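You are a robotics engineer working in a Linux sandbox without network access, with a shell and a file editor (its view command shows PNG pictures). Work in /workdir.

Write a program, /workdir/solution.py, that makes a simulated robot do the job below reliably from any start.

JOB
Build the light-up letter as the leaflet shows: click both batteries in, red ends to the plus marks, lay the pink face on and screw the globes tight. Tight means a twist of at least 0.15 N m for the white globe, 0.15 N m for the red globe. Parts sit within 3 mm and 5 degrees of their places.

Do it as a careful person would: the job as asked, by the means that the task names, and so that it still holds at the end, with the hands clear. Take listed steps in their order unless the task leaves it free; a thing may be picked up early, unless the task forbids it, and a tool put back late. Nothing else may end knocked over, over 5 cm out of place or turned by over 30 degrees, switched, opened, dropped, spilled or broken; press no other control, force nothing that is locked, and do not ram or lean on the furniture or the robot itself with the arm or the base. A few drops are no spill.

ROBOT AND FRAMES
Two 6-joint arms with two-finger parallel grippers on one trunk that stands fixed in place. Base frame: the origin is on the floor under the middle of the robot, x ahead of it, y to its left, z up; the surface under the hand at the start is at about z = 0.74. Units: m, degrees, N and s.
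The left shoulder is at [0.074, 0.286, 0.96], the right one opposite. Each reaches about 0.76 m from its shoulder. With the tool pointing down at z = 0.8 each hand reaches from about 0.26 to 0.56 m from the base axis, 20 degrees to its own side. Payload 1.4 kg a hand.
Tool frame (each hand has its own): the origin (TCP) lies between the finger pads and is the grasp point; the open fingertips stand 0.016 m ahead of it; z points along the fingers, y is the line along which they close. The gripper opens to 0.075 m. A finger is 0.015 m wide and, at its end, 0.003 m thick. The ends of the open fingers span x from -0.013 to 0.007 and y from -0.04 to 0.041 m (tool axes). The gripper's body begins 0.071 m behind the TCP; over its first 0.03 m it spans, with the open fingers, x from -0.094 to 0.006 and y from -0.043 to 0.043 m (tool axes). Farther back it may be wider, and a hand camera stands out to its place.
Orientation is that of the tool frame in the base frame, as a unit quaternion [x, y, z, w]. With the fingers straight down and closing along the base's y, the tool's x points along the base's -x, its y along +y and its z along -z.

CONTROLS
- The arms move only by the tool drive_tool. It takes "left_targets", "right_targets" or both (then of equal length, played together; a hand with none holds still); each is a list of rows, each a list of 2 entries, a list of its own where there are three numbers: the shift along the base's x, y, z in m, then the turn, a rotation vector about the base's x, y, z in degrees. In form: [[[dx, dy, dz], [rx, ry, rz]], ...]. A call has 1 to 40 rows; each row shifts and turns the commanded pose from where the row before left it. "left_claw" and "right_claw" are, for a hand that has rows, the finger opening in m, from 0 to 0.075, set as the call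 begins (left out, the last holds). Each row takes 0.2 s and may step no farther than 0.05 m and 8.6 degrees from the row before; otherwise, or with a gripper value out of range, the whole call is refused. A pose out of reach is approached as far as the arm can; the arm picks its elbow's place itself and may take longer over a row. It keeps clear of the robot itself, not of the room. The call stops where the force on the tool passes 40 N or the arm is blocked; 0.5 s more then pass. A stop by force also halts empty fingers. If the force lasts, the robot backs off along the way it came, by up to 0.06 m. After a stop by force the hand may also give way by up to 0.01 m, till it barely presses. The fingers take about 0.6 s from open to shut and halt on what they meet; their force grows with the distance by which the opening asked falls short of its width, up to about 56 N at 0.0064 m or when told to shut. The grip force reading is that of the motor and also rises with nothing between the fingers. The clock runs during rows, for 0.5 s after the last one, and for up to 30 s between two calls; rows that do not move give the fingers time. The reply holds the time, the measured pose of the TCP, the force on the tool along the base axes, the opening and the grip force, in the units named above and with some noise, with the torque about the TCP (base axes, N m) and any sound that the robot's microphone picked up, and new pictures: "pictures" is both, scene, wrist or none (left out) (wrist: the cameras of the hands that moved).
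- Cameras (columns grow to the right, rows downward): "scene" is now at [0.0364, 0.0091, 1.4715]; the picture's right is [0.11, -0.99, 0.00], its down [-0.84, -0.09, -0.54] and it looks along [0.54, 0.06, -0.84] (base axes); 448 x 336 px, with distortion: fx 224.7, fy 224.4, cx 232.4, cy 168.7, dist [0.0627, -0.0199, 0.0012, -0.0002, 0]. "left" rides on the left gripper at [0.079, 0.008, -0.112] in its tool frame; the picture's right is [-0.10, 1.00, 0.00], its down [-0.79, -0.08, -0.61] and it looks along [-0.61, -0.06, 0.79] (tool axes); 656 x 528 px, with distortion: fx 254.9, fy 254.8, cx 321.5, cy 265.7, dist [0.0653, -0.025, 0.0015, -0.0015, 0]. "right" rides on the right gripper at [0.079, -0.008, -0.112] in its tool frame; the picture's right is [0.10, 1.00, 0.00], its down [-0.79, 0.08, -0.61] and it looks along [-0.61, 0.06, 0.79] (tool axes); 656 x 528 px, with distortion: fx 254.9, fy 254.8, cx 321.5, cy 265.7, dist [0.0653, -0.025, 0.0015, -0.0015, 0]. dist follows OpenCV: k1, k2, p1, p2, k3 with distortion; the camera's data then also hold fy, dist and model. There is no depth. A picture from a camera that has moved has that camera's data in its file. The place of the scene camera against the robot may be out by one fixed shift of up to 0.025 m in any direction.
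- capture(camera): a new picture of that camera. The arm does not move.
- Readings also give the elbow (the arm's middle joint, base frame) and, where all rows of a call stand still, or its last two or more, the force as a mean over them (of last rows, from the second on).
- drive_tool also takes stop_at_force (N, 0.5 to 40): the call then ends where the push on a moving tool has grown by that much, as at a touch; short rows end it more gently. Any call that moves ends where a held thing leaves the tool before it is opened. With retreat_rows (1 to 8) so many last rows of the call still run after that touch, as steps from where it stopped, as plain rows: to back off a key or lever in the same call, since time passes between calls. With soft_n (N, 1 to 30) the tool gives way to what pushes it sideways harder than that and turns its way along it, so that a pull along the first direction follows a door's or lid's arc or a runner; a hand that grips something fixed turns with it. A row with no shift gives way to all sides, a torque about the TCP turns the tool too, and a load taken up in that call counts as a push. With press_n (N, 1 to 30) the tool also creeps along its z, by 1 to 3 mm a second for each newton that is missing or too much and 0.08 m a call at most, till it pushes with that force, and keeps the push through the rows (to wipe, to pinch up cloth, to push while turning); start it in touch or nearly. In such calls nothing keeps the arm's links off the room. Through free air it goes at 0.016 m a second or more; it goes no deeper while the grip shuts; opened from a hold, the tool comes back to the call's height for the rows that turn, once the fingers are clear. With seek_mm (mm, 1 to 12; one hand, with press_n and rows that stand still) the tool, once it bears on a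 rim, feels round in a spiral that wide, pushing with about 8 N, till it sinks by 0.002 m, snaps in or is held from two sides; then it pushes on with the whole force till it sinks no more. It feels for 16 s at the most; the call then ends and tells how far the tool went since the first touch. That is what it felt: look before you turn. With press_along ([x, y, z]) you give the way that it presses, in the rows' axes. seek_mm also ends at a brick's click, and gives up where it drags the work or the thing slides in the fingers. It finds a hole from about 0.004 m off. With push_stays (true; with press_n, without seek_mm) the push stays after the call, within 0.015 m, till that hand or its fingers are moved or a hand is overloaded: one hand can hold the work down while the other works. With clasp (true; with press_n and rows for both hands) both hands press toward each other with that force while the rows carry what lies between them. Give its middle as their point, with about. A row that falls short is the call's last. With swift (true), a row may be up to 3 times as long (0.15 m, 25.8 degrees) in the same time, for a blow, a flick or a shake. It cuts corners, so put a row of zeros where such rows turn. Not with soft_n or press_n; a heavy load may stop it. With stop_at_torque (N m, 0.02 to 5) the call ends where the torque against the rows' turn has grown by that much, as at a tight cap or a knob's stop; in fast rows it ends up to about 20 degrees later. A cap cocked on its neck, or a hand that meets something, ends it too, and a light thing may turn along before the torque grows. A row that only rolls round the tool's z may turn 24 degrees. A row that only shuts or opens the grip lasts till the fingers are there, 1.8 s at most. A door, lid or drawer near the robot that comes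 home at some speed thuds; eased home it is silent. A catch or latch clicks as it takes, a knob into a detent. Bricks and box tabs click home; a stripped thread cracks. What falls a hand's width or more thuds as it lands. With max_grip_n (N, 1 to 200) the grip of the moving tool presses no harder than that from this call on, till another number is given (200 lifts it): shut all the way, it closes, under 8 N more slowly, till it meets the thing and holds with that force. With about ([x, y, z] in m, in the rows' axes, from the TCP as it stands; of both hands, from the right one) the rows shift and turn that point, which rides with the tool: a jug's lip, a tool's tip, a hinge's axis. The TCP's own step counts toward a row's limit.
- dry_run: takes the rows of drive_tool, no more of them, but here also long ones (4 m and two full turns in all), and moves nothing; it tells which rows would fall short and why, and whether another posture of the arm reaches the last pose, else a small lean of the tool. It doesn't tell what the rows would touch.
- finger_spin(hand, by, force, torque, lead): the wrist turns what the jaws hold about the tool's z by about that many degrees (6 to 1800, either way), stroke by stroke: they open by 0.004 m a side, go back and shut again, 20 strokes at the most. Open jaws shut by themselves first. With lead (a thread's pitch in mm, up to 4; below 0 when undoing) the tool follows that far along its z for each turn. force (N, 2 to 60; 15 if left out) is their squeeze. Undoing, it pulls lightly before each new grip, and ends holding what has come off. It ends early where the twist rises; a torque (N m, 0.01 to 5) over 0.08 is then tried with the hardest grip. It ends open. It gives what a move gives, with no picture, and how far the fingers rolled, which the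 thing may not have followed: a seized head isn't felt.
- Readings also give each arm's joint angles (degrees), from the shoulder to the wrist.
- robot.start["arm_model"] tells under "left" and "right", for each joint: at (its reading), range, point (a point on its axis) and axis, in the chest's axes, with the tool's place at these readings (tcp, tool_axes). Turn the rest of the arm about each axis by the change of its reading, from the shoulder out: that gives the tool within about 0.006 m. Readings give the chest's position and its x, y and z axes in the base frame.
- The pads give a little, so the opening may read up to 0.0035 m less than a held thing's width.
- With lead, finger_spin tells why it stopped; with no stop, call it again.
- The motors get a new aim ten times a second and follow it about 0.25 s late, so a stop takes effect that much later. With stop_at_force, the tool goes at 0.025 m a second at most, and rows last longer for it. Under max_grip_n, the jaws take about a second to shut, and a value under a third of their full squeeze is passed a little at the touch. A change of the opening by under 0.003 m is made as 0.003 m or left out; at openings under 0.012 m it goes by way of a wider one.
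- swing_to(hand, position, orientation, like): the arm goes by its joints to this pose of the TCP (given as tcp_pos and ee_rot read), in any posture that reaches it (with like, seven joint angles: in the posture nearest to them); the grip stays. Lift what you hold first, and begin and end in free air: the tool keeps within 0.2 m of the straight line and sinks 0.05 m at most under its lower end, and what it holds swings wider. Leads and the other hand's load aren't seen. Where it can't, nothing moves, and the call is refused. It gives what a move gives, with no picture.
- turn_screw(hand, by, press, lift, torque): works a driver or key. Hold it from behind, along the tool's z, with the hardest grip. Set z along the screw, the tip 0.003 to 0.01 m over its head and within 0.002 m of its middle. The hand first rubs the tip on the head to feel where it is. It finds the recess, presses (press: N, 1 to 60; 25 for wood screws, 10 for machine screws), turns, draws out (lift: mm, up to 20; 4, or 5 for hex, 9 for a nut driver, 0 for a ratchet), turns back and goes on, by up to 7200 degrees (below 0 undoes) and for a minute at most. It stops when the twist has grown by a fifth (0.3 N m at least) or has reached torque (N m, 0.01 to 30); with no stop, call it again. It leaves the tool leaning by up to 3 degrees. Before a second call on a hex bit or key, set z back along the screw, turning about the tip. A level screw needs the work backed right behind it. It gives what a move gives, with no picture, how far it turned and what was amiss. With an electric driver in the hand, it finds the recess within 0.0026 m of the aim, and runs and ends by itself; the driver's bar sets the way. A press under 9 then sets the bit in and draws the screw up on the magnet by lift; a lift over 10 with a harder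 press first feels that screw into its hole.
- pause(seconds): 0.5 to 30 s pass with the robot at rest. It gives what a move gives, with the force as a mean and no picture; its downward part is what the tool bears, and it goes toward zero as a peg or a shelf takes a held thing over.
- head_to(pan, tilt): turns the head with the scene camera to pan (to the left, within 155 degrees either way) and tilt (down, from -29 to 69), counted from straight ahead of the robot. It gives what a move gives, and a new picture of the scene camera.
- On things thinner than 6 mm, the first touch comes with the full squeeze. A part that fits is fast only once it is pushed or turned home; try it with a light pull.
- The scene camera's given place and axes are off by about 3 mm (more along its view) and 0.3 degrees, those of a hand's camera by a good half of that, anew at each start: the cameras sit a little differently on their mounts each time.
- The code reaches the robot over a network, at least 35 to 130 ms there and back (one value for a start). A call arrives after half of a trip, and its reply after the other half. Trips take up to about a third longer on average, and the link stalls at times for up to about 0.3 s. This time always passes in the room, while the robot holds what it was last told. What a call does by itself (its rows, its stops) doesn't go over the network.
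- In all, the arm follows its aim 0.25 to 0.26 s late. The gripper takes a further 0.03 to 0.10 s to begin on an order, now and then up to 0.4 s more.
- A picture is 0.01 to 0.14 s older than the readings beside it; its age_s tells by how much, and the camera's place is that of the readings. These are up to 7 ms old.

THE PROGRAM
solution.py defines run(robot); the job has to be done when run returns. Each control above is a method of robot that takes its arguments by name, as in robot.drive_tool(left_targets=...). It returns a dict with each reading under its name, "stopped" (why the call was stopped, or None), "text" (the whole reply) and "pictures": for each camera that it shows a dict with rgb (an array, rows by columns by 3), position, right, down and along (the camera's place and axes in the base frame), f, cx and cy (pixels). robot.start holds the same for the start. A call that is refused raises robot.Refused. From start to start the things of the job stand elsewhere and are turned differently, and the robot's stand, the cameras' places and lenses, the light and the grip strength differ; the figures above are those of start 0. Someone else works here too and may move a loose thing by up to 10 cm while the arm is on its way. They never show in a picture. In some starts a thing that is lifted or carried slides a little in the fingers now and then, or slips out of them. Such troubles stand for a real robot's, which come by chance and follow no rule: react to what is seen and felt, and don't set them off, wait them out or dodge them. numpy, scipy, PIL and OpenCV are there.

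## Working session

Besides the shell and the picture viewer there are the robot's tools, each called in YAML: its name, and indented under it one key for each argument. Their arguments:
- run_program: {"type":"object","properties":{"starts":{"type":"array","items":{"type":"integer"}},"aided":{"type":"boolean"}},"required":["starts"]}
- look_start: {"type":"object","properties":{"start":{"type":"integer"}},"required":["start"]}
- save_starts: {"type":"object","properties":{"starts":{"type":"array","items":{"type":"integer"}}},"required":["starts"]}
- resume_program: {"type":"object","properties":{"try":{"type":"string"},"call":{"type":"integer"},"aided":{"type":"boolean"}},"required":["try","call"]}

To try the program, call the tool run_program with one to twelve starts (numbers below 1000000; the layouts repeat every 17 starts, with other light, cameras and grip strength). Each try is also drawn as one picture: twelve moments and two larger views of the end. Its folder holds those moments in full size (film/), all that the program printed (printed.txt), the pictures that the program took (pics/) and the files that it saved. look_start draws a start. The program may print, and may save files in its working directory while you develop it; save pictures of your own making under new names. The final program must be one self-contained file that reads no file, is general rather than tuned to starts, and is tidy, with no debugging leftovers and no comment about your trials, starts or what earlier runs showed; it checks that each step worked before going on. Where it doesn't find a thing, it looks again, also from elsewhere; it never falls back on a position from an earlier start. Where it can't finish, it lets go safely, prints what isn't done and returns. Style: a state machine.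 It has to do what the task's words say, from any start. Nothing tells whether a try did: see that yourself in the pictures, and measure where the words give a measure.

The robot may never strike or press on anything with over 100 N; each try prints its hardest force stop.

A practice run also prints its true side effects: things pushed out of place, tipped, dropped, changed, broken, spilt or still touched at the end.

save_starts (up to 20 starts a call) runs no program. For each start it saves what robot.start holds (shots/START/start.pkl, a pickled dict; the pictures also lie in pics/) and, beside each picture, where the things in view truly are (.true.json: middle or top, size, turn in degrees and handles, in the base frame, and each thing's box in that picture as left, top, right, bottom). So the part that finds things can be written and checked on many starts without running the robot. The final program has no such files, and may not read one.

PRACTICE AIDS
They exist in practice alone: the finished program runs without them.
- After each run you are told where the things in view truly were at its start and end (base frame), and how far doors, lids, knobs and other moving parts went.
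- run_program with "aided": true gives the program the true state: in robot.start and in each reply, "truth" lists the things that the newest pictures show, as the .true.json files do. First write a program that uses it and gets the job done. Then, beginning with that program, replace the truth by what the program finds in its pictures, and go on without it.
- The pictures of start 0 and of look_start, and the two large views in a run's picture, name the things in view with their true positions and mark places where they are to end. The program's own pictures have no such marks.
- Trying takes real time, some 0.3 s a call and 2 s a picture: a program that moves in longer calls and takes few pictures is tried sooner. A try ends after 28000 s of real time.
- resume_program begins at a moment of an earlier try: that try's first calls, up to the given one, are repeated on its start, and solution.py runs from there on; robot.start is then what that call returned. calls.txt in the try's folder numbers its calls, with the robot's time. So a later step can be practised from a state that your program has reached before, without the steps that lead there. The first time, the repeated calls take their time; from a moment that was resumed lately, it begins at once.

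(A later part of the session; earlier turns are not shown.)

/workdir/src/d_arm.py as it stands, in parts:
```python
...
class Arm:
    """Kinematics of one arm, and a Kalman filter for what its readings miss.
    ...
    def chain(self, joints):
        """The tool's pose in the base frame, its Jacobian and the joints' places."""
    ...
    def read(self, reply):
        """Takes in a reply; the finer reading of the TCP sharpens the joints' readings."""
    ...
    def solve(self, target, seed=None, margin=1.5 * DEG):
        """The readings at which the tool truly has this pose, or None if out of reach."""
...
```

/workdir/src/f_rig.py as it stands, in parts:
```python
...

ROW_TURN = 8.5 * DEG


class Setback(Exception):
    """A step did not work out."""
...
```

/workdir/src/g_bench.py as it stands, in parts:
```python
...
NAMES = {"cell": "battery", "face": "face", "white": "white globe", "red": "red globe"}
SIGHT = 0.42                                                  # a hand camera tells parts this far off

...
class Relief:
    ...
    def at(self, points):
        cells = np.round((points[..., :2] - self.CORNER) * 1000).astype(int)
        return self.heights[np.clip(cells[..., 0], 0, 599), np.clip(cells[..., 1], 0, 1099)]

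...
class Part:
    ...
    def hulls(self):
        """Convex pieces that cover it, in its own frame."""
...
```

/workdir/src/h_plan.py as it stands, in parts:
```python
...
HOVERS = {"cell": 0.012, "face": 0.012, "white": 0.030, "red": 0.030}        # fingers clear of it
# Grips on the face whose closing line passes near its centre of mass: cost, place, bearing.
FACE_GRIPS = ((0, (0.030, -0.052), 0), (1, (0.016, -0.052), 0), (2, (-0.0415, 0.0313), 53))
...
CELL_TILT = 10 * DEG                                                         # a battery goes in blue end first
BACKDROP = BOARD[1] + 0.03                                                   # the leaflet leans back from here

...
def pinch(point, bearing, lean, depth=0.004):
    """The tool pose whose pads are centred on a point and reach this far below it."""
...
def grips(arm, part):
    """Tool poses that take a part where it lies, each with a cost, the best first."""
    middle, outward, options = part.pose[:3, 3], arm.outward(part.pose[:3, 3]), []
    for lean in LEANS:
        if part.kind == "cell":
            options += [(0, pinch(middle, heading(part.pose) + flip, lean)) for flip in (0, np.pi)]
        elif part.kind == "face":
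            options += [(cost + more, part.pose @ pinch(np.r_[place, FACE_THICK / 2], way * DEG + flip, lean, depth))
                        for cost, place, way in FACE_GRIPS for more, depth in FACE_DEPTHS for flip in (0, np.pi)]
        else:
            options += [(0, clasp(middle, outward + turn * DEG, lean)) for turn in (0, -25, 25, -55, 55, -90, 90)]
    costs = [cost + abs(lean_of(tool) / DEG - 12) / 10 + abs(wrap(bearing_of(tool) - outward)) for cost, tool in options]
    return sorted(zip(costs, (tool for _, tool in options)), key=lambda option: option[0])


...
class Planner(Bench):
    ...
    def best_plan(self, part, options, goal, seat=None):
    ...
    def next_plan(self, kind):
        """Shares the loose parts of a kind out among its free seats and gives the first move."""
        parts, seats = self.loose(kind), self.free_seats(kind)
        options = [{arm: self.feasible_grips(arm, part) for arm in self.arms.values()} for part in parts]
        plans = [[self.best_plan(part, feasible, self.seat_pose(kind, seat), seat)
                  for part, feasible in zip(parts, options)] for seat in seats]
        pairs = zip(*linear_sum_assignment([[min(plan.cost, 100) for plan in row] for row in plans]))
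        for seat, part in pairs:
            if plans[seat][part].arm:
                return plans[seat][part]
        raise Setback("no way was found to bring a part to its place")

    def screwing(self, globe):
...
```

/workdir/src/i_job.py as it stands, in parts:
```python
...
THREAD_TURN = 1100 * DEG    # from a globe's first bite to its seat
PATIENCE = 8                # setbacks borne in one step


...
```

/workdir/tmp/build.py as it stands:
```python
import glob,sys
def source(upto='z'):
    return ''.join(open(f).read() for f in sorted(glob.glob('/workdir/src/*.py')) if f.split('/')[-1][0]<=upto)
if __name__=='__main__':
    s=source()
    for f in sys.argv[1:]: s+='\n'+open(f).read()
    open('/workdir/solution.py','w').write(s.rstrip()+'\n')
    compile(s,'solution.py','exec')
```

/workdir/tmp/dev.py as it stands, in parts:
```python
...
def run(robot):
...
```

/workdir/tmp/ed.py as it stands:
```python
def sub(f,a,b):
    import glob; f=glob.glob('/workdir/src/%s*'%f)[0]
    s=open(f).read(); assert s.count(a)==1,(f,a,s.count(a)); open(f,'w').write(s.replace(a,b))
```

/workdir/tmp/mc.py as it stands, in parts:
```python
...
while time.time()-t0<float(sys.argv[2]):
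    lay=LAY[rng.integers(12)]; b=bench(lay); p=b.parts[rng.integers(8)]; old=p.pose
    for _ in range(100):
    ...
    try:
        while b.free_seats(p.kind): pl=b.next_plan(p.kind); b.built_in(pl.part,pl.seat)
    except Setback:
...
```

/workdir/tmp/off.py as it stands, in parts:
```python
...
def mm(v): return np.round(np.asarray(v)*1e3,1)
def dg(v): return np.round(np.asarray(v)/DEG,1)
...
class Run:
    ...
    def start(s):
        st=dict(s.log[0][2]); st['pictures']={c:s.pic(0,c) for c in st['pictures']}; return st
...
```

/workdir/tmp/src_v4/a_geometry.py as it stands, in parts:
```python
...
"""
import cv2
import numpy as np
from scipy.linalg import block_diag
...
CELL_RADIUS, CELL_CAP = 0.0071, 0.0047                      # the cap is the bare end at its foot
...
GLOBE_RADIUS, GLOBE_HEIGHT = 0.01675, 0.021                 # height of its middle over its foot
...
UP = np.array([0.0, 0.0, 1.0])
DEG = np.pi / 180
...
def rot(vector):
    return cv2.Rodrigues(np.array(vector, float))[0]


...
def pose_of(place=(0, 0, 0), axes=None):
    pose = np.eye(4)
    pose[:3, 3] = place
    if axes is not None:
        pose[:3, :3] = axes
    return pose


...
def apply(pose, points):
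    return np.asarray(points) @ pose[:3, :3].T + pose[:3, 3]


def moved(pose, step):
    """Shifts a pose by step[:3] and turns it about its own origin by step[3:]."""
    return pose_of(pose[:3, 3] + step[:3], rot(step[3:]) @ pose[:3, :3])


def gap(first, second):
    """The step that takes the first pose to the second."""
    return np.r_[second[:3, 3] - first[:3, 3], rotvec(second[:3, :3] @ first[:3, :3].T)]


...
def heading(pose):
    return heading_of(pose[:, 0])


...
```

```bash
cd /workdir/tmp; cat > moves.py <<'E'
exec(open('off.py').read())
for B in sys.argv[1:]:
  for d in sorted(glob.glob('/workdir/runs/0%s_*'%B)):
    try: R=Run(B+'_'+d.split('start')[1])
    except Exception as e: continue
    T0=R.log[0][2].get('truth')
    if not T0: continue
    sh=[t for t in T0 if 'shell' in t['name']]
    if not sh: continue
    o=np.array(sh[0]['centre'])-[.0515,0,.024]; seen=set()
    home={'batt':[(-.033,-.165),(-.033,-.22)],'face':[(.0515,.255)],'globe':[(.067,-.165),(.067,-.235),(.137,-.27),(.067,-.305),(.137,-.2)]}
    for n,v in R.views.items():
        for t in v['truth'] or []:
            for k,H in home.items():
                if k in t['name']:
                    c=np.array(t['centre'])-o; e=min(np.linalg.norm(c[:2]-h) for h in H)
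                    if e>.006 and c[2]<.026 and not (k=='batt' and abs(c[1]+.052)<.006) and (t['name'],*np.round(c*100)) not in seen:
                        seen.add((t['name'],*np.round(c*100))); print(d[14:],n,t['name'],mm(c),t['yaw'],t['tilt'])
E
python3 moves.py 28 29 30 31 32 33
```

```text
029_start28 37 battery [  -1.5 -165.    10. ] 0.0 7
030_start5 212 battery [118.5 -59.   21. ] 0.0 4
030_start5 281 battery [ 41.5 -59.   21. ] 0.0 5
032_start103 42 white globe [  57.5 -163.    19. ] -91.0 0
032_start103 42 red globe [  55.5 -303.    19. ] -91.0 0
032_start103 42 white globe [  56.5 -233.    19. ] -91.0 0
032_start103 42 red globe [ 127.5 -200.    19. ] -91.0 0
032_start103 42 white globe [ 125.5 -270.    19. ] -91.0 0
032_start103 64 marquee letter face [ 44.5 142.   17. ] -1.0 12
033_start116 124 white globe [ 222.5 -161.     7. ] 18.0 67
```

```bash
cd /workdir; python3 - <<'E'
exec(open('/workdir/tmp/ed.py').read())
sub('h_','''            options += [(0, pinch(middle, heading(part.pose) + flip, lean)) for flip in (0, np.pi)]
''','''            options += [(cost, pinch(apply(part.pose, [along, 0, 0]), heading(part.pose) + flip, lean))
                        for cost, along in CELL_GRIPS for flip in (0, np.pi)]
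''')
sub('h_','''# Grips on the face whose''','''CELL_GRIPS = ((0, 0), (3, -0.011), (3, 0.011))                               # cost, place along it
# Grips on the face whose''')
sub('h_','''        raise Setback("no way was found to bring a part to its place")
''','''        return self.relay_plan(parts, options)

    def relay_plan(self, parts, options):
        """A move to a clear spot of the board, for parts that no single grip brings to a seat."""
        self.mishaps.append((None, None))
        for part, feasible in zip(parts, options):
            relief = self.relief(without=part)
            for spot, turn in product(SPARE_SPOTS, (0, 90, -90)):
                goal = pose_of(np.r_[spot, RESTING[part.kind]], rot(UP * turn * DEG))
                under = relief.at(apply(goal, 1.3 * np.vstack(part.hulls())))
                if np.abs(under).max() < 0.001 and np.abs(gap(part.pose, goal)).max() > 0.03:
                    plan = self.best_plan(part, feasible, goal)
                    if plan.arm and len(self.mishaps) < PATIENCE:
                        return plan
        raise Setback("no way was found to bring a part to its place")
''')
sub('h_','''BACKDROP =''','''SPARE_SPOTS = ((0.085, 0.045), (0.0, 0.14), (0.0, -0.125))                   # bare places on the board
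BACKDROP =''')
sub('g_','''SIGHT = 0.42''','''RESTING = {"cell": CELL_RADIUS, "face": 0, "white": GLOBE_HEIGHT, "red": GLOBE_HEIGHT}    # height on a flat top
SIGHT = 0.42''')
sub('a_','import cv2\n','from itertools import product\n\nimport cv2\n')
sub('i_','PATIENCE = 8                # setbacks borne in one step\n','')
sub('f_','ROW_TURN = 8.5 * DEG\n','ROW_TURN = 8.5 * DEG\nPATIENCE = 8                # setbacks borne in one step of the job\n')
E
sed -i 's/while b.free_seats(p.kind): pl=b.next_plan(p.kind); b.built_in(pl.part,pl.seat)/while b.free_seats(p.kind):\n            pl=b.next_plan(p.kind)\n            if pl.seat is None: pl.part.pose=pl.goal; T["relay"]+=1\n            else: b.built_in(pl.part,pl.seat)/; s/b.parts\[rng.integers(8)\]/b.parts[rng.integers(1,3)]/' tmp/mc.py
cd tmp; export OMP_NUM_THREADS=1; (timeout 100 python3 mc.py 1 60 25 > mc1.txt 2>&1 &); timeout 100 python3 mc.py 2 60 180 > mc2.txt 2>&1; sleep 3; tail -12 mc1.txt; tail -12 mc2.txt; cd ..; python3 tmp/build.py tmp/dev.py
```

```text
(0.396, -0.04) cell [ -30.2 -148.1] 1.5 left [array([ -33., -165.]), array([ -30.2, -148.1])] [0, 1] grips [[0, 0], [0, 0]]
(0.396, -0.04) cell [  42.9 -104.7] -20.8 left [array([  42.9, -104.7])] [1] grips [[0, 0]]
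(0.446, 0.06) cell [  64.4 -154.2] 10.6 left [array([  64.4, -154.2])] [0] grips [[0, 0]]
(0.496, 0.16) cell [ -26.9 -148.6] 2.2 left [array([ -33., -165.]), array([ -26.9, -148.6])] [0, 1] grips [[0, 0], [0, 0]]
(0.396, -0.04) cell [ -43.9 -209.9] 22.8 left [array([ -43.9, -209.9]), array([ -33., -220.])] [0, 1] grips [[0, 0], [0, 0]]
(0.496, 0.11) cell [  40.3 -101.8] 8.4 left [array([  40.3, -101.8])] [0] grips [[0, 0]]
(0.396, -0.04) cell [ -50.9 -197.3] -10.7 left [array([ -50.9, -197.3]), array([ -33., -220.])] [0, 1] grips [[0, 0], [0, 0]]
(0.446, 0.06) cell [-35.1 -66. ] 20.2 left [array([-35.1, -66. ])] [0] grips [[0, 0]]
(0.496, 0.01) cell [  56.8 -208.1] 23.1 left [array([  56.8, -208.1])] [0] grips [[0, 0]]
(0.446, 0.01) cell [ -38.7 -140.1] -0.5 left [array([ -33., -165.]), array([ -38.7, -140.1])] [0, 1] grips [[0, 0], [0, 0]]
(0.496, 0.01) cell [  52.2 -210.8] 16.2 left [array([  52.2, -210.8])] [0] grips [[0, 0]]
Counter({'cell': 187}) Counter({'cell': 23})
(0.446, 0.01) cell [  43.8 -160. ] -106.2 left [array([  43.8, -160. ])] [0] grips [[0, 0]]
(0.446, 0.01) cell [-31.2 -72.5] -71.2 left [array([-31.2, -72.5])] [0] grips [[0, 0]]
(0.396, 0.06) cell [ -24.7 -227.2] -67.9 left [array([ -24.7, -227.2]), array([ -33., -220.])] [0, 1] grips [[0, 0], [0, 0]]
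(0.396, 0.11) cell [-46.6 -71.9] -36.2 left [array([-46.6, -71.9])] [0] grips [[0, 0]]
(0.396, -0.04) cell [ 15.  -83.4] 53.3 left [array([ 15. , -83.4])] [1] grips [[0, 0]]
(0.446, 0.06) cell [-13.9 -79.1] -45.9 left [array([-13.9, -79.1])] [0] grips [[0, 0]]
(0.446, -0.04) cell [  59.6 -168.7] -116.4 left [array([  59.6, -168.7])] [1] grips [[0, 0]]
(0.496, 0.11) cell [  57.2 -243.4] -36.7 left [array([  57.2, -243.4])] [0] grips [[0, 0]]
(0.496, 0.11) cell [ -31.1 -186.2] 166.4 left [array([ -33., -165.]), array([ -31.1, -186.2])] [0, 1] grips [[0, 0], [0, 0]]
(0.346, 0.01) cell [ -73.2 -133.3] -147.2 left [array([ -73.2, -133.3])] [1] grips [[0, 0]]
(0.396, 0.11) cell [ -5.7 -90.4] 9.8 left [array([ -5.7, -90.4])] [0] grips [[0, 0]]
Counter({'cell': 150, 'relay': 41}) Counter({'cell': 13})
```

run_program:
  starts: [124,125,126,127,128,129,130,131,132,133,134,135]
  aided: true

```text
start 124: the program ran to its end; ended at 789 s after 349 calls; force stops 0; side effects: none; picture: runs/034_start124/film.png
truly, at the start (base frame, m): marquee letter face middle [0.446, 0.315, 0.763], turned 0.0 degrees; battery middle [0.362, -0.105, 0.76], turned 0.0 degrees; battery middle [0.362, -0.16, 0.76], turned 0.0 degrees; white globe middle [0.462, -0.105, 0.768], turned -90.0 degrees; red globe middle [0.462, -0.245, 0.768], turned -90.0 degrees; white globe middle [0.462, -0.175, 0.768], turned -90.0 degrees; red globe middle [0.532, -0.14, 0.768], turned -90.0 degrees; white globe middle [0.532, -0.21, 0.768], turned -90.0 degrees; marquee letter shell middle [0.446, 0.06, 0.773], turned 0.0 degrees; marquee letter work board middle [0.447, 0.06, 0.75], turned -90.0 degrees
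truly, at the end (base frame, m): marquee letter face middle [0.447, 0.06, 0.779], turned 0.0 degrees; white globe middle [0.556, 0.008, 0.803], turned -79.0 degrees; red globe middle [0.344, 0.06, 0.803], turned -45.0 degrees; white globe middle [0.396, 0.008, 0.803], turned -61.0 degrees; red globe middle [0.476, 0.008, 0.803], turned -72.0 degrees; white globe middle [0.396, 0.112, 0.803], turned -48.0 degrees; marquee letter work board middle [0.447, 0.06, 0.75], turned -90.0 degrees; marquee letter shell middle [0.447, 0.06, 0.773], turned 0.0 degrees; lanyard peg middle [0.43, 0.777, 0.772], turned -90.0 degrees; lanyard peg middle [0.48, 0.777, 0.772], turned -90.0 degrees
Done.
calls 349 pictures 54 time 789.4

start 125: the program ran to its end; ended at 801 s after 358 calls; force stops 0; side effects: none; picture: runs/034_start125/film.png
truly, at the start (base frame, m): marquee letter face middle [0.446, 0.315, 0.763], turned 0.0 degrees; battery middle [0.362, -0.105, 0.76], turned 0.0 degrees; battery middle [0.362, -0.16, 0.76], turned 0.0 degrees; white globe middle [0.462, -0.105, 0.768], turned -90.0 degrees; red globe middle [0.462, -0.245, 0.768], turned -90.0 degrees; white globe middle [0.462, -0.175, 0.768], turned -90.0 degrees; red globe middle [0.532, -0.14, 0.768], turned -90.0 degrees; white globe middle [0.532, -0.21, 0.768], turned -90.0 degrees; marquee letter shell middle [0.446, 0.06, 0.773], turned 0.0 degrees; marquee letter work board middle [0.447, 0.06, 0.75], turned -90.0 degrees
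truly, at the end (base frame, m): marquee letter face middle [0.445, 0.061, 0.779], turned 0.0 degrees; white globe middle [0.555, 0.009, 0.803], turned -71.0 degrees; red globe middle [0.343, 0.06, 0.803], turned -40.0 degrees; white globe middle [0.395, 0.112, 0.803], turned -52.0 degrees; red globe middle [0.475, 0.009, 0.803], turned -69.0 degrees; white globe middle [0.395, 0.008, 0.803], turned -54.0 degrees; marquee letter work board middle [0.446, 0.06, 0.75], turned -90.0 degrees; lanyard peg middle [0.43, 0.777, 0.772], turned -90.0 degrees; marquee letter shell middle [0.446, 0.06, 0.773], turned 0.0 degrees; lanyard peg middle [0.48, 0.777, 0.772], turned -90.0 degrees
Done.
calls 358 pictures 54 time 800.5

start 126: the program ran to its end; ended at 900 s after 390 calls; force stops 0; side effects: none; picture: runs/034_start126/film.png
truly, at the start (base frame, m): marquee letter face middle [0.496, 0.415, 0.763], turned 0.0 degrees; battery middle [0.412, -0.005, 0.76], turned 0.0 degrees; battery middle [0.412, -0.06, 0.76], turned 0.0 degrees; white globe middle [0.512, -0.005, 0.768], turned -90.0 degrees; red globe middle [0.512, -0.145, 0.768], turned -90.0 degrees; white globe middle [0.512, -0.075, 0.768], turned -90.0 degrees; red globe middle [0.582, -0.04, 0.768], turned -90.0 degrees; white globe middle [0.582, -0.11, 0.768], turned -90.0 degrees; marquee letter shell middle [0.496, 0.16, 0.773], turned 0.0 degrees; marquee letter work board middle [0.497, 0.16, 0.75], turned -90.0 degrees
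truly, at the end (base frame, m): marquee letter face middle [0.495, 0.161, 0.779], turned 0.0 degrees; white globe middle [0.444, 0.212, 0.803], turned -68.0 degrees; red globe middle [0.392, 0.16, 0.803], turned -52.0 degrees; white globe middle [0.605, 0.109, 0.803], turned -61.0 degrees; red globe middle [0.525, 0.109, 0.803], turned -72.0 degrees; white globe middle [0.445, 0.108, 0.803], turned -59.0 degrees; marquee letter work board middle [0.496, 0.16, 0.75], turned -90.0 degrees; marquee letter shell middle [0.495, 0.16, 0.773], turned 0.0 degrees
Done.
calls 390 pictures 63 time 899.9

start 127: the program ran to its end; ended at 840 s after 374 calls; force stops 0; side effects: none; picture: runs/034_start127/film.png
truly, at the start (base frame, m): marquee letter face middle [0.496, 0.315, 0.763], turned 0.0 degrees; battery middle [0.412, -0.105, 0.76], turned 0.0 degrees; battery middle [0.412, -0.16, 0.76], turned 0.0 degrees; white globe middle [0.512, -0.105, 0.768], turned -90.0 degrees; red globe middle [0.512, -0.245, 0.768], turned -90.0 degrees; white globe middle [0.512, -0.175, 0.768], turned -90.0 degrees; red globe middle [0.582, -0.14, 0.768], turned -90.0 degrees; white globe middle [0.582, -0.21, 0.768], turned -90.0 degrees; marquee letter shell middle [0.496, 0.06, 0.773], turned 0.0 degrees; marquee letter work board middle [0.497, 0.06, 0.75], turned -90.0 degrees
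truly, at the end (base frame, m): marquee letter face middle [0.496, 0.06, 0.779], turned 1.0 degrees; white globe middle [0.605, 0.01, 0.803], turned -75.0 degrees; red globe middle [0.392, 0.059, 0.803], turned -48.0 degrees; white globe middle [0.445, 0.007, 0.803], turned -60.0 degrees; red globe middle [0.525, 0.008, 0.803], turned -70.0 degrees; white globe middle [0.444, 0.111, 0.803], turned -48.0 degrees; marquee letter work board middle [0.496, 0.06, 0.75], turned -90.0 degrees; lanyard peg middle [0.48, 0.777, 0.772], turned -90.0 degrees; marquee letter shell middle [0.496, 0.06, 0.773], turned 1.0 degrees
Done.
calls 374 pictures 53 time 839.8

start 128: the program ran to its end; ended at 740 s after 337 calls; force stops 0; side effects: none; picture: runs/034_start128/film.png
truly, at the start (base frame, m): marquee letter face middle [0.446, 0.265, 0.763], turned 0.0 degrees; battery middle [0.362, -0.155, 0.76], turned 0.0 degrees; battery middle [0.362, -0.21, 0.76], turned 0.0 degrees; white globe middle [0.462, -0.155, 0.768], turned -90.0 degrees; red globe middle [0.462, -0.295, 0.768], turned -90.0 degrees; white globe middle [0.462, -0.225, 0.768], turned -90.0 degrees; red globe middle [0.532, -0.19, 0.768], turned -90.0 degrees; white globe middle [0.532, -0.26, 0.768], turned -90.0 degrees; marquee letter shell middle [0.446, 0.01, 0.773], turned 0.0 degrees; marquee letter work board middle [0.447, 0.01, 0.75], turned -90.0 degrees
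truly, at the end (base frame, m): marquee letter face middle [0.446, 0.009, 0.779], turned 0.0 degrees; white globe middle [0.395, -0.042, 0.803], turned -70.0 degrees; red globe middle [0.342, 0.009, 0.803], turned -42.0 degrees; white globe middle [0.394, 0.062, 0.803], turned -52.0 degrees; red globe middle [0.475, -0.042, 0.803], turned -70.0 degrees; white globe middle [0.555, -0.041, 0.803], turned -66.0 degrees; lanyard peg middle [0.43, 0.727, 0.772], turned -90.0 degrees; drying block middle [0.455, 0.752, 0.748], turned -90.0 degrees
Done.
calls 337 pictures 52 time 739.7

start 129: the program ran to its end; ended at 785 s after 350 calls; force stops 0; side effects: none; picture: runs/034_start129/film.png
truly, at the start (base frame, m): marquee letter face middle [0.396, 0.315, 0.763], turned 0.0 degrees; battery middle [0.312, -0.105, 0.76], turned 0.0 degrees; battery middle [0.312, -0.16, 0.76], turned 0.0 degrees; white globe middle [0.412, -0.105, 0.768], turned -90.0 degrees; red globe middle [0.412, -0.245, 0.768], turned -90.0 degrees; white globe middle [0.412, -0.175, 0.768], turned -90.0 degrees; red globe middle [0.482, -0.14, 0.768], turned -90.0 degrees; white globe middle [0.482, -0.21, 0.768], turned -90.0 degrees; marquee letter shell middle [0.396, 0.06, 0.773], turned 0.0 degrees; marquee letter work board middle [0.397, 0.06, 0.75], turned -90.0 degrees
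truly, at the end (base frame, m): marquee letter face middle [0.395, 0.06, 0.779], turned 1.0 degrees; white globe middle [0.505, 0.009, 0.803], turned -69.0 degrees; red globe middle [0.292, 0.057, 0.803], turned -44.0 degrees; white globe middle [0.343, 0.11, 0.803], turned -51.0 degrees; red globe middle [0.425, 0.008, 0.803], turned -68.0 degrees; white globe middle [0.345, 0.006, 0.803], turned -51.0 degrees; marquee letter work board middle [0.397, 0.06, 0.75], turned -90.0 degrees; marquee letter shell middle [0.396, 0.059, 0.773], turned 1.0 degrees; lanyard peg middle [0.38, 0.777, 0.772], turned -90.0 degrees; lanyard peg middle [0.43, 0.777, 0.772], turned -90.0 degrees
Setback: the face is no longer where it was
Done.
calls 350 pictures 54 time 784.8

start 130: the program ran to its end; ended at 857 s after 444 calls; force stops 0; side effects: none; picture: runs/034_start130/film.png
truly, at the start (base frame, m): marquee letter face middle [0.346, 0.265, 0.763], turned 0.0 degrees; battery middle [0.262, -0.155, 0.76], turned 0.0 degrees; battery middle [0.262, -0.21, 0.76], turned 0.0 degrees; white globe middle [0.362, -0.155, 0.768], turned -90.0 degrees; red globe middle [0.362, -0.295, 0.768], turned -90.0 degrees; white globe middle [0.362, -0.225, 0.768], turned -90.0 degrees; red globe middle [0.432, -0.19, 0.768], turned -90.0 degrees; white globe middle [0.432, -0.26, 0.768], turned -90.0 degrees; marquee letter shell middle [0.346, 0.01, 0.773], turned 0.0 degrees; marquee letter work board middle [0.347, 0.01, 0.75], turned -90.0 degrees; marquee letter leaflet middle [0.679, 0.08, 0.873], turned -80.0 degrees
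truly, at the end (base frame, m): marquee letter face middle [0.347, 0.01, 0.779], turned 1.0 degrees; white globe middle [0.296, -0.043, 0.803], turned -63.0 degrees; red globe middle [0.243, 0.008, 0.803], turned -32.0 degrees; white globe middle [0.456, -0.041, 0.803], turned -66.0 degrees; red globe middle [0.376, -0.042, 0.803], turned -65.0 degrees; white globe middle [0.295, 0.061, 0.803], turned -35.0 degrees; lanyard peg middle [0.33, 0.727, 0.772], turned -90.0 degrees; drying block middle [0.355, 0.752, 0.748], turned -90.0 degrees; marquee letter shell middle [0.346, 0.01, 0.773], turned 1.0 degrees
Setback: the arm was stopped: stopped in row 1 (right hand): the arm was blocked (hand on the robot's body); the commanded pose is now the measured one
Done.
calls 444 pictures 54 time 856.6

start 131: the program ran to its end; ended at 780 s after 344 calls; force stops 0; side effects: none; picture: runs/034_start131/film.png
truly, at the start (base frame, m): marquee letter face middle [0.446, 0.265, 0.763], turned 0.0 degrees; battery middle [0.362, -0.155, 0.76], turned 0.0 degrees; battery middle [0.362, -0.21, 0.76], turned 0.0 degrees; white globe middle [0.462, -0.155, 0.768], turned -90.0 degrees; red globe middle [0.462, -0.295, 0.768], turned -90.0 degrees; white globe middle [0.462, -0.225, 0.768], turned -90.0 degrees; red globe middle [0.532, -0.19, 0.768], turned -90.0 degrees; white globe middle [0.532, -0.26, 0.768], turned -90.0 degrees; marquee letter shell middle [0.446, 0.01, 0.773], turned 0.0 degrees; marquee letter work board middle [0.447, 0.01, 0.75], turned -90.0 degrees
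truly, at the end (base frame, m): marquee letter face middle [0.446, 0.009, 0.779], turned 1.0 degrees; white globe middle [0.394, 0.061, 0.803], turned -59.0 degrees; red globe middle [0.342, 0.008, 0.803], turned -43.0 degrees; white globe middle [0.555, -0.041, 0.803], turned -74.0 degrees; red globe middle [0.475, -0.042, 0.803], turned -71.0 degrees; white globe middle [0.395, -0.043, 0.803], turned -46.0 degrees; lanyard peg middle [0.43, 0.727, 0.772], turned -90.0 degrees; lanyard peg middle [0.48, 0.727, 0.772], turned -90.0 degrees; drying block middle [0.455, 0.752, 0.748], turned -90.0 degrees; marquee letter shell middle [0.446, 0.009, 0.773], turned 1.0 degrees
Done.
calls 344 pictures 52 time 780.2

start 132: the program ran to its end; ended at 832 s after 351 calls; force stops 0; side effects: none; picture: runs/034_start132/film.png
truly, at the start (base frame, m): marquee letter face middle [0.396, 0.365, 0.763], turned 0.0 degrees; battery middle [0.312, -0.055, 0.76], turned 0.0 degrees; battery middle [0.312, -0.11, 0.76], turned 0.0 degrees; white globe middle [0.412, -0.055, 0.768], turned -90.0 degrees; red globe middle [0.412, -0.195, 0.768], turned -90.0 degrees; white globe middle [0.412, -0.125, 0.768], turned -90.0 degrees; red globe middle [0.482, -0.09, 0.768], turned -90.0 degrees; white globe middle [0.482, -0.16, 0.768], turned -90.0 degrees; marquee letter shell middle [0.396, 0.11, 0.773], turned 0.0 degrees; marquee letter work board middle [0.397, 0.11, 0.75], turned -90.0 degrees
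truly, at the end (base frame, m): marquee letter face middle [0.396, 0.11, 0.779], turned 1.0 degrees; white globe middle [0.344, 0.162, 0.803], turned -68.0 degrees; red globe middle [0.293, 0.109, 0.803], turned -46.0 degrees; white globe middle [0.505, 0.059, 0.803], turned -62.0 degrees; red globe middle [0.425, 0.058, 0.803], turned -68.0 degrees; white globe middle [0.345, 0.058, 0.803], turned -53.0 degrees; marquee letter work board middle [0.396, 0.11, 0.75], turned -90.0 degrees; marquee letter shell middle [0.396, 0.11, 0.773], turned 0.0 degrees
Done.
calls 351 pictures 58 time 831.5

start 133: the program ran to its end; ended at 837 s after 391 calls; force stops 0; side effects: none; picture: runs/034_start133/film.png
truly, at the start (base frame, m): marquee letter face middle [0.496, 0.365, 0.763], turned 0.0 degrees; battery middle [0.412, -0.055, 0.76], turned 0.0 degrees; battery middle [0.412, -0.11, 0.76], turned 0.0 degrees; white globe middle [0.512, -0.055, 0.768], turned -90.0 degrees; red globe middle [0.512, -0.195, 0.768], turned -90.0 degrees; white globe middle [0.512, -0.125, 0.768], turned -90.0 degrees; red globe middle [0.582, -0.09, 0.768], turned -90.0 degrees; white globe middle [0.582, -0.16, 0.768], turned -90.0 degrees; marquee letter shell middle [0.496, 0.11, 0.773], turned 0.0 degrees; marquee letter work board middle [0.497, 0.11, 0.75], turned -90.0 degrees
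truly, at the end (base frame, m): marquee letter face middle [0.488, 0.108, 0.789], turned 7.0 degrees; white globe middle [0.602, 0.068, 0.808], turned -64.0 degrees; red globe middle [0.385, 0.092, 0.816], turned -70.0 degrees; white globe middle [0.444, 0.048, 0.805], turned -55.0 degrees; red globe middle [0.523, 0.058, 0.807], turned -64.0 degrees; white globe middle [0.43, 0.15, 0.817], turned -52.0 degrees; marquee letter work board middle [0.497, 0.11, 0.75], turned -90.0 degrees; marquee letter shell middle [0.488, 0.109, 0.783], turned 7.0 degrees
Setback: the globe is not on its post
Setback: a red globe or its place was not found
Setback: the arm was stopped: out of reach
Setback: the arm was stopped: out of reach
Not done: 1 x red globe not built in
calls 391 pictures 73 time 836.8

start 134: the program ran to its end; ended at 893 s after 410 calls; force stops 1, the hardest at 40 N; side effects: none; picture: runs/034_start134/film.png
truly, at the start (base frame, m): marquee letter face middle [0.496, 0.415, 0.763], turned 0.0 degrees; battery middle [0.412, -0.005, 0.76], turned 0.0 degrees; battery middle [0.412, -0.06, 0.76], turned 0.0 degrees; white globe middle [0.512, -0.005, 0.768], turned -90.0 degrees; red globe middle [0.512, -0.145, 0.768], turned -90.0 degrees; white globe middle [0.512, -0.075, 0.768], turned -90.0 degrees; red globe middle [0.582, -0.04, 0.768], turned -90.0 degrees; white globe middle [0.582, -0.11, 0.768], turned -90.0 degrees; marquee letter shell middle [0.496, 0.16, 0.773], turned 0.0 degrees; marquee letter work board middle [0.497, 0.16, 0.75], turned -90.0 degrees
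truly, at the end (base frame, m): marquee letter face middle [0.495, 0.161, 0.779], turned 1.0 degrees; white globe middle [0.442, 0.212, 0.803], turned -66.0 degrees; red globe middle [0.391, 0.159, 0.803], turned -50.0 degrees; white globe middle [0.604, 0.11, 0.803], turned -67.0 degrees; red globe middle [0.524, 0.109, 0.803], turned -74.0 degrees; white globe middle [0.444, 0.108, 0.803], turned -56.0 degrees; marquee letter work board middle [0.495, 0.161, 0.75], turned -90.0 degrees; marquee letter shell middle [0.494, 0.161, 0.773], turned 1.0 degrees
Setback: the fingers have lost the globe
Setback: the arm was stopped: stopped in row 3 (left hand): the force on the tool passed its limit at 40 N (the readings are from after the stop); the commanded pose is now the measured one
Setback: the globe resists before it is down
Done.
calls 410 pictures 64 time 892.6

start 135: the program ran to its end; ended at 758 s after 334 calls; force stops 0; side effects: none; picture: runs/034_start135/film.png
truly, at the start (base frame, m): marquee letter face middle [0.396, 0.215, 0.763], turned 0.0 degrees; battery middle [0.312, -0.205, 0.76], turned 0.0 degrees; battery middle [0.312, -0.26, 0.76], turned 0.0 degrees; white globe middle [0.412, -0.205, 0.768], turned -90.0 degrees; red globe middle [0.412, -0.345, 0.768], turned -90.0 degrees; white globe middle [0.412, -0.275, 0.768], turned -90.0 degrees; red globe middle [0.482, -0.24, 0.768], turned -90.0 degrees; white globe middle [0.482, -0.31, 0.768], turned -90.0 degrees; marquee letter shell middle [0.396, -0.04, 0.773], turned 0.0 degrees; marquee letter work board middle [0.397, -0.04, 0.75], turned -90.0 degrees; marquee letter leaflet middle [0.7, 0.031, 0.873], turned -92.0 degrees
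truly, at the end (base frame, m): marquee letter face middle [0.398, -0.04, 0.779], turned 0.0 degrees; white globe middle [0.346, -0.092, 0.803], turned -65.0 degrees; red globe middle [0.426, -0.092, 0.803], turned -50.0 degrees; white globe middle [0.345, 0.012, 0.803], turned -39.0 degrees; red globe middle [0.294, -0.04, 0.803], turned -47.0 degrees; white globe middle [0.506, -0.091, 0.803], turned -59.0 degrees; lanyard peg middle [0.38, 0.677, 0.772], turned -90.0 degrees; lanyard peg middle [0.43, 0.677, 0.772], turned -90.0 degrees; drying block middle [0.405, 0.702, 0.748], turned -90.0 degrees; marquee letter shell middle [0.397, -0.04, 0.773], turned 0.0 degrees; marquee letter work board middle [0.397, -0.04, 0.75], turned -90.0 degrees
Done.
calls 334 pictures 52 time 758.0
```

```bash
cd /workdir; awk '/^== approach.*red3/{f=1} f{print} /!!/&&f{exit}' runs/034_start133/trace.txt | sed -n '/== start_thread/,$p' | cut -c1-175
```

```text
== start_thread 336 t=744.1 
    press 337 (1) err [-0.4 -1.1 -1.4] [0.1 0.2 0.1] load [-52.4 -1.1 61.1] F [-3.8 -5.   1.3] Mz -0.05 w 32.0 g 59 
   look 338 L 73 0.88 [0.4 0.5 -0.3] [0.1 -0.0 -0.0]
     fit red held 29 0.94 by [0.0 0.2 -0.1] [0.0 0.0 0.0] at [-52.1 -0.0 61.1]  true [-51.5 -1.0 62.0] yaw -32.0 tilt 0
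    press 339 (1) err [-13.9 -12.8 -22.0] [-4.0 4.5 -0.1] load [-66.1 -13.0 40.4] F [2.8 3.1 0. ] Mz 0.02 w 32.0 g 59 
    work_fingers 341 (1) tcp [-55.9 0.5 70.4] b -16 load [-54.8 0.2 68.3] F [-0.28 -0.7   4.31] Mz -0.04 w 46.1 g 0 
== reach_globe 341 t=753.4 
   look 344 L 25 0.33 [-0.4 1.6 0.1] [0.1 0.0 -0.0]
   look 344 B 36 0.39 [-0.3 0.9 0.2] [-0.1 0.0 0.2]
   look 344 B 54 0.50 [12.4 11.4 -5.1] [-1.2 0.5 -1.0]
   look 344 B 57 0.50 [12.5 16.6 -4.1] [-1.1 0.5 -6.4]
   look 344 B 44 0.59 [7.0 8.8 3.3] [0.3 -0.7 -5.0]
    settle 347 (3) err [-1.3 1.5 5.1] [0.1 -0.1 -0.1]  F [0.3 0.6 5. ] Mz -0.02 w 46.1 g 0 
   look 348 L 11 0.19 [0.0 3.5 0.7] [0.2 -0.0 -0.1]
   look 348 B 29 0.39 [-0.6 2.1 0.5] [-0.0 0.0 0.2]
   look 348 B 50 0.56 [11.8 11.2 -3.9] [-1.0 0.5 -1.0]
   look 348 B 52 0.57 [11.7 17.1 -3.3] [-0.9 0.5 -6.6]
   look 348 B 34 0.45 [16.2 12.2 2.2] [0.0 -0.1 -5.2]
    descend 350 (2) err [-3.0 1.5 29.6] [-0.6 0.0 -0.1]  F [ 1.5  2.8 30.9] Mz -0.02 w 46.0 g 0 
== screw 350 t=774.3 
    work_fingers 352 (1) tcp [-65.3 -19.6 99.5] b 57  F [-4.32  1.01 16.4 ] Mz -0.02 w 1.0 g 1 
!!  Setback('the globe is not on its post')
```

```bash
cd /workdir; grep -n -E '!!|^== (approach|reach|recover)' runs/034_start134/trace.txt | cut -c1-120 | head -30;  grep -B14 -A3 -m1 '!!' runs/034_start134/trace.txt | cut -c1-175; echo; grep -B6 -A6 -m1 '!!' runs/034_start130/trace.txt | cut -c1-175; python3 - <<'E'
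import subprocess; print(subprocess.run('cd tmp; python3 moves.py 34 | head',shell=True,capture_output=True,text=True).stdout)
E
```

```text
20:== approach 14 t=29.3 cell0 left lean 20 b 0 cost 2.0
47:== approach 35 t=70.4 cell1 left lean 10 b -0 cost 1.6
74:== approach 56 t=105.2 face0 left lean 10 b 0 cost 0.8
103:== approach 77 t=140.6 white0 left lean 30 b -40 cost 2.0
141:== reach_globe 103 t=188.0 
144:!!  Setback('the fingers have lost the globe')
145:== recover 105 t=193.8 
148:!!  Setback('the arm was stopped: stopped in row 3 (left hand): the force on the tool passed its limit at 40 N (the 
149:== recover 107 t=195.9 
162:== reach_globe 111 t=200.6 
248:== approach 162 t=313.9 white2 right lean 30 b 20 cost 2.0
292:== reach_globe 182 t=353.0 
358:== approach 222 t=461.4 white4 left lean 20 b -35 cost 1.0
402:== reach_globe 242 t=494.8 
455:== approach 273 t=581.4 red1 left lean 38 b -34 cost 2.8
508:== reach_globe 297 t=622.8 
562:== approach 328 t=712.0 red3 right lean 30 b 18 cost 2.0
607:== reach_globe 347 t=747.6 
676:!!  Setback('the globe resists before it is down')
677:== recover 386 t=855.9 
687:== reach_globe 390 t=860.3 
    settle 97 (3) err [-0.3 0.3 -2.2] [0.3 0.3 -0.1] load [159.7 -51.7 75.3] F [-1.4  0.1 -0.7] Mz 0.0 w 31.9 g 55 
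   look 98 L 55 0.93 [-0.1 0.2 -0.4] [0.0 0.0 0.1]
   look 98 B 80 0.94 [-0.0 0.2 -0.4] [0.0 0.0 0.1]
     fit white held 30 0.97 by [-0.1 0.0 0.0] [0.0 0.0 0.0] at [159.7 -51.3 74.9]  true [160.5 -51.0 75.0] yaw -48.0 tilt 0
== start_thread 98 t=179.1 
    press 99 (1) err [-0.8 0.9 -2.9] [0.1 0.6 -0.0] load [159.2 -51.1 59.6] F [-7.7  2.5  2.2] Mz 0.0 w 31.9 g 55 
   look 100 L 52 0.93 [-0.1 -0.7 1.3] [-0.0 -0.0 -0.2]
   look 100 B 74 0.93 [1.1 -0.7 1.3] [-0.1 -0.1 -0.1]
     fit white held 27 0.87 by [-0.1 -0.1 0.0] [0.0 0.0 0.0] at [160.3 -52.7 61.2]  true [159.5 -52.0 62.0] yaw -48.0 tilt 0
    press 101 (1) err [5.4 -1.4 0.9] [-0.5 -1.1 0.9] load [165.5 -53.4 63.4] F [-7.8  1.9  2.5] Mz 0.06 w 31.9 g 54 
    work_fingers 103 (1) tcp [163.2 -51.7 65.8] b -74 load [163.6 -53.5 64.6] F [-1.66  0.41 -0.01] Mz 0.0 w 45.9 g 0 
== reach_globe 103 t=188.0 
== screw 103 t=188.0 
    work_fingers 105 (1) tcp [182.2 -68.9 85.0] b 53  F [-1.48  0.85  2.57] Mz -0.03 w 32.6 g 26 
!!  Setback('the fingers have lost the globe')
== recover 105 t=193.8 
    work_fingers 106 (1) tcp [164.0 -59.7 71.7] b 53  F [-5.96  3.59 -0.4 ] Mz 0.05 w 44.5 g 0 
   [call 107 t=195.9] stopped in row 3 (left hand): the force on the tool passed its limit at 40 N (the readings are from after the stop); the commanded pose is now the measur

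   [call 396 t=749.4] None ["right hand out of reach, approached as far as the arm can: row 1 (row 1: the arm would meet the robot's body; short by 0.003 m and 4.0 degrees)"]
    work_fingers 397 (1) tcp [-53.6 1.7 63.9] b 149  F [0.43 1.07 0.88] Mz 0.02 w 46.4 g 0 
    work_fingers 399 (1) tcp [-53.1 0.7 64.1] b 149  F [0.37 0.94 0.76] Mz -0.01 w 32.5 g 24 
   [call 400 t=753.3] None ["right hand out of reach, approached as far as the arm can: row 1 (row 1: the arm would meet the robot's body; short by 0.003 m and 4.0 degrees)"]
    work_fingers 401 (1) tcp [-52.2 1.5 63.6] b 149  F [0.61 0.96 1.44] Mz 0.01 w 46.4 g 0 
   [call 402 t=755.1] stopped in row 1 (right hand): the arm was blocked (hand on the robot's body); the commanded pose is now the measured one ['stops so far: 1', "stopped in
!!  Setback("the arm was stopped: stopped in row 1 (right hand): the arm was blocked (hand on the robot's body); the commanded pose is now the measured one")
== recover 402 t=755.1 
   [call 403 t=756.1] None ['stops so far: 1']
    work_fingers 403 (1) tcp [-50.2 6.5 65.4] b 149  F [0.68 0.5  0.38] Mz -0.02 w 58.5 g 0 
   [call 404 t=758.5] None ['stops so far: 1']
    lift 404 (1) tcp [-50.6 7.4 104.6] b 149  F [ 0.6 -1.1 -0.8] Mz 0.0 w 58.5 g 0 trail 0.7
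   [call 405 t=759.5] None ['stops so far: 1']
034_start133 344 battery [116.5 -44.   20. ] 6.0 7
```

```bash
cd /workdir/tmp; cat > lg.py <<'E'
exec(open('off.py').read())
R=Run(sys.argv[1]); side=sys.argv[2]; lo,hi=int(sys.argv[3]),int(sys.argv[4])
a=Arm(R.start(),side); pose=a.aim.copy()
for name,kw,r,n in R.log[1:]:
    if name!='drive_tool' or side+'_targets' not in kw: continue
    for s,t in kw[side+'_targets']: pose=moved(pose,np.r_[s,np.array(t)*DEG])
    a.read(r); aim=a.joints.copy()
    for _ in range(8):
        p,J,_=a.chain(aim); aim=aim+np.linalg.solve(J,gap(p,pose))
    if lo<=n<=hi:
        print(n,len(kw[side+'_targets']),{k:v for k,v in kw.items() if 'targets' not in k},r['time_s'],'q',dg(a.joints),'lag',dg(aim-a.joints),'miss',mm(gap(a.chain(a.joints)[0],pose)[:3]),'F',a.force,'M',a.moment,'w',a.width,(r['stopped'] or '')[:50])
        if len(sys.argv)>5 and n==int(sys.argv[5]): print(kw[side+'_targets']); print(r['text'])
    if r['stopped'] or 'out of reach' in r['text']: pose=a.chain(a.joints)[0]
E
python3 lg.py 34_133 right 335 342 339; python3 lg.py 34_134 left 98 108
```

```text
335 9 {} 743.4 q [ 49.   59.3  49.4  55.9  81.8 -23. ] lag [-0.1  3.  -6.1  4.4 -1.  -0.8] miss [0.7 2.5 0.8] F [-1.5 -0.2 -0.2] M [-0.04  0.01 -0.02] w 0.032 
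336 1 {'pictures': 'wrist'} 744.1 q [ 49.   59.3  49.4  55.9  81.8 -23. ] lag [-0.1  3.  -6.1  4.4 -1.  -0.8] miss [0.7 2.5 0.8] F [-0.91 -0.91 -0.45] M [-0.03 -0.01  0.03] w 0.032 
337 6 {} 746.0 q [ 48.9  60.4  50.8  53.7  81.7 -23. ] lag [-0.1  4.  -4.9  4.6 -0.7 -0.8] miss [ -5.2  -4.7 -13.9] F [-3.8 -5.   1.3] M [-0.06  0.17 -0.05] w 0.032 
338 1 {'pictures': 'wrist'} 746.8 q [ 49.   60.4  50.8  53.7  81.7 -23. ] lag [-0.1  4.1 -4.9  4.6 -0.7 -0.8] miss [ -4.9  -5.  -14.1] F [-0.52 -0.99  2.47] M [-0.11  0.14 -0.01] w 0.032 
339 20 {} 751.4 q [ 51.3  78.   19.8  83.3 106.7  62.5] lag [-0.1 -2.6  4.7 -4.2 -0.5 -1. ] miss [3.9 5.1 1.4] F [2.8 3.1 0. ] M [0.4  0.04 0.02] w 0.032 
[[[-0.0022, -0.0027, -0.0038], [-0.62, 0.48, 0.05]], [[-0.0002, -0.0002, -0.0002], [-0.52, -0.39, -4.44]], [[-0.0002, -0.0001, -0.0001], [-0.53, -0.39, -4.44]], [[-0.0002, -0.0001, -0.0001], [-0.51, -0.39, -4.44]], [[-0.0002, -0.0001, -0.0], [-0.52, -0.41, -4.44]], [[-0.0002, -0.0001, -0.0001], [-0.51, -0.4, -4.45]], [[-0.0002, -0.0, 0.0001], [-0.5, -0.42, -4.45]], [[-0.0002, -0.0, 0.0], [-0.49, -0.41, -4.46]], [[-0.0002, -0.0, 0.0001], [-0.49, -0.42, -4.46]], [[-0.0001, 0.0, 0.0001], [-0.49, -0.42, -4.46]], [[-0.0002, 0.0001, 0.0002], [-0.47, -0.42, -4.47]], [[-0.0002, 0.0001, 0.0002], [-0.47, -0.43, -4.48]], [[-0.0002, 0.0001, 0.0002], [-0.46, -0.42, -4.47]], [[-0.0002, 0.0001, 0.0002], [-0.46, -0.43, -4.49]], [[-0.0001, 0.0001, 0.0003], [-0.45, -0.42, -4.48]], [[-0.0002, 0.0002, 0.0003], [-0.44, -0.43, -4.5]], [[-0.0002, 0.0001, 0.0003], [-0.43, -0.42, -4.49]], [[-0.0002, 0.0002, 0.0003], [-0.43, -0.43, -4.51]], [[-0.0001, 0.0001, 0.0003], [-0.42, -0.42, -4.5]], [[-0.0003, 0.0001, 0.0003], [-0.41, -0.42, -4.51]]]
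time_s: 751.4
left_tcp_pos: [0.334, 0.4084, 0.968]
left_ee_rot: [0.006, 0.996, 0.02, 0.091]
left_wrist_force: [0.6, -0.5, -1.4]
left_moment: [0.05, 0.02, 0.06]
left_width: 0.0461
left_gripper_force: 0.0
left_joint angles: [-19.4, 4.1, 0.0, 102.2, 63.1, 88.7, -20.0]
left_elbow: [0.0969, 0.3132, 1.2231]
right_tcp_pos: [0.3836, 0.0869, 0.7974]
right_ee_rot: [0.095, 0.985, -0.086, 0.117]
right_wrist_force: [2.8, 3.1, 0.0]
right_moment: [0.4, 0.04, 0.02]
right_width: 0.032
right_gripper_force: 58.7
right_joint angles: [51.3, 78.0, 0.0, 19.8, 83.3, 106.7, 62.5]
right_elbow: [0.234, -0.0833, 1.0149]
right joints allow a turn about the tool's z of: [50.0, 0.0]
chest position: [0.0, 0.0, 0.96]
chest axes: [[1.0, 0.0, 0.0], [0.0, 1.0, 0.0], [0.0, 0.0, 1.0]]
head pan, tilt: [12.5, 60.8]
340 2 {} 752.4 q [ 51.2  78.   15.3  83.7 106.7  63. ] lag [-0.1  3.2 -2.1  4.2 -1.1 -1.4] miss [-13.8 -14.7 -17.7] F [1.1 0.  4. ] M [ 0.45 -0.06  0.1 ] w 0.032 
341 1 {'max_grip_n': 200, 'right_claw': 0.046} 753.4 q [ 51.2  77.   15.3  83.7 106.7  63. ] lag [-0.1  4.9 -3.5  4.9 -1.1 -1.4] miss [-15.2 -16.4 -26.1] F [-0.28 -0.7   4.31] M [ 0.21 -0.07 -0.04] w 0.0461 
342 22 {} 758.5 q [-19.4   4.3 100.1  70.4  86.5 -21. ] lag [-0.2  1.4 -1.6  1.8 -1.4 -1.1] miss [0.9 2.3 0.7] F [-2.9  1.9 -2.1] M [-0.04 -0.03 -0.09] w 0.046 
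98 1 {'pictures': 'wrist'} 179.1 q [20.9 55.6 59.1 33.8 98.7 17.5] lag [-0.1 -0.4  0.2 -0.1 -0.2  0. ] miss [ 0.3 -0.1  2.5] F [-1.24  0.52 -0.67] M [0.   0.   0.01] w 0.0319 
99 6 {} 181.0 q [20.8 56.6 60.6 31.4 98.4 17.5] lag [ 0.   1.   1.3  1.7 -0.2 -0. ] miss [-15.6   4.8 -19.7] F [-7.7  2.5  2.2] M [ 0.06 -0.18  0.  ] w 0.0319 
100 1 {'pictures': 'wrist'} 181.8 q [20.9 56.7 60.5 31.5 98.5 17.5] lag [-0.   1.   1.5  1.6 -0.3 -0. ] miss [-15.6   5.2 -19.8] F [-2.86  1.22  2.79] M [ 0.   -0.05  0.02] w 0.0319 
101 18 {} 186.1 q [ 15.   66.4  40.2  51.4  62.4 -57.4] lag [-0.   2.2  0.5  3.8  1.  -1. ] miss [-21.    9.4 -28.1] F [-7.8  1.9  2.5] M [-0.13  0.02  0.06] w 0.0319 
102 2 {} 187.0 q [ 15.1  66.   41.   51.1  62.3 -57.4] lag [-0.2  0.4 -0.9  0.4 -0.  -0.1] miss [1.8 1.1 1. ] F [12.3 -3.   0.1] M [0.   0.52 0.  ] w 0.0319 
103 1 {'max_grip_n': 200, 'left_claw': 0.046} 188.0 q [ 15.   65.9  41.   51.3  62.2 -57.4] lag [-0.   0.5 -0.9  0.2  0.1 -0.1] miss [ 2.2 -0.   0. ] F [-1.66  0.41 -0.01] M [-0.03 -0.01  0.  ] w 0.0459 
104 17 {} 192.2 q [ 28.1  73.1  26.4  61.5 131.7  75.4] lag [-0.1  1.6  0.7  3.6  0.1 -0.5] miss [-17.9  10.6 -22.2] F [-6.4  4.3  2.2] M [ 0.01 -0.06 -0.04] w 0.0461 
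105 1 {'max_grip_n': 26, 'left_claw': 0.0} 193.8 q [ 28.5  73.3  26.7  59.3 132.7  76. ] lag [-0.4  1.3  0.4  5.8 -0.9 -1.1] miss [-23.6  15.2 -22.2] F [-1.48  0.85  2.57] M [ 0.11  0.18 -0.03] w 0.0326 
106 1 {'max_grip_n': 200, 'left_claw': 0.0446} 194.8 q [ 28.4  73.4  28.4  63.  132.3  75.8] lag [-0.4  1.2 -1.3  2.1 -0.5 -0.9] miss [-5.2  6.1 -7.3] F [-5.96  3.59 -0.4 ] M [-0.04 -0.08  0.05] w 0.0445 
107 4 {} 195.9 q [ 28.7  73.4  29.1  60.8 132.6  76.9] lag [-0.3  1.3 -6.7  7.3 -0.4 -1.2] miss [-6.1  5.6 16.3] F [ 8.7 -5.5 -0.1] M [ 0.    0.11 -0.01] w 0.0445 stopped in row 3 (left hand): the force on the too
108 1 {'max_grip_n': 200, 'left_claw': 0.056499999999999995} 196.9 q [ 28.6  74.8  28.5  62.1 132.4  76.8] lag [ 0.1 -1.4  0.6 -1.3  0.2  0.1] miss [ 5.7 -3.1 11.9] F [ 8.05 -4.99 -1.11] M [0.04 0.05 0.04] w 0.0566 
```

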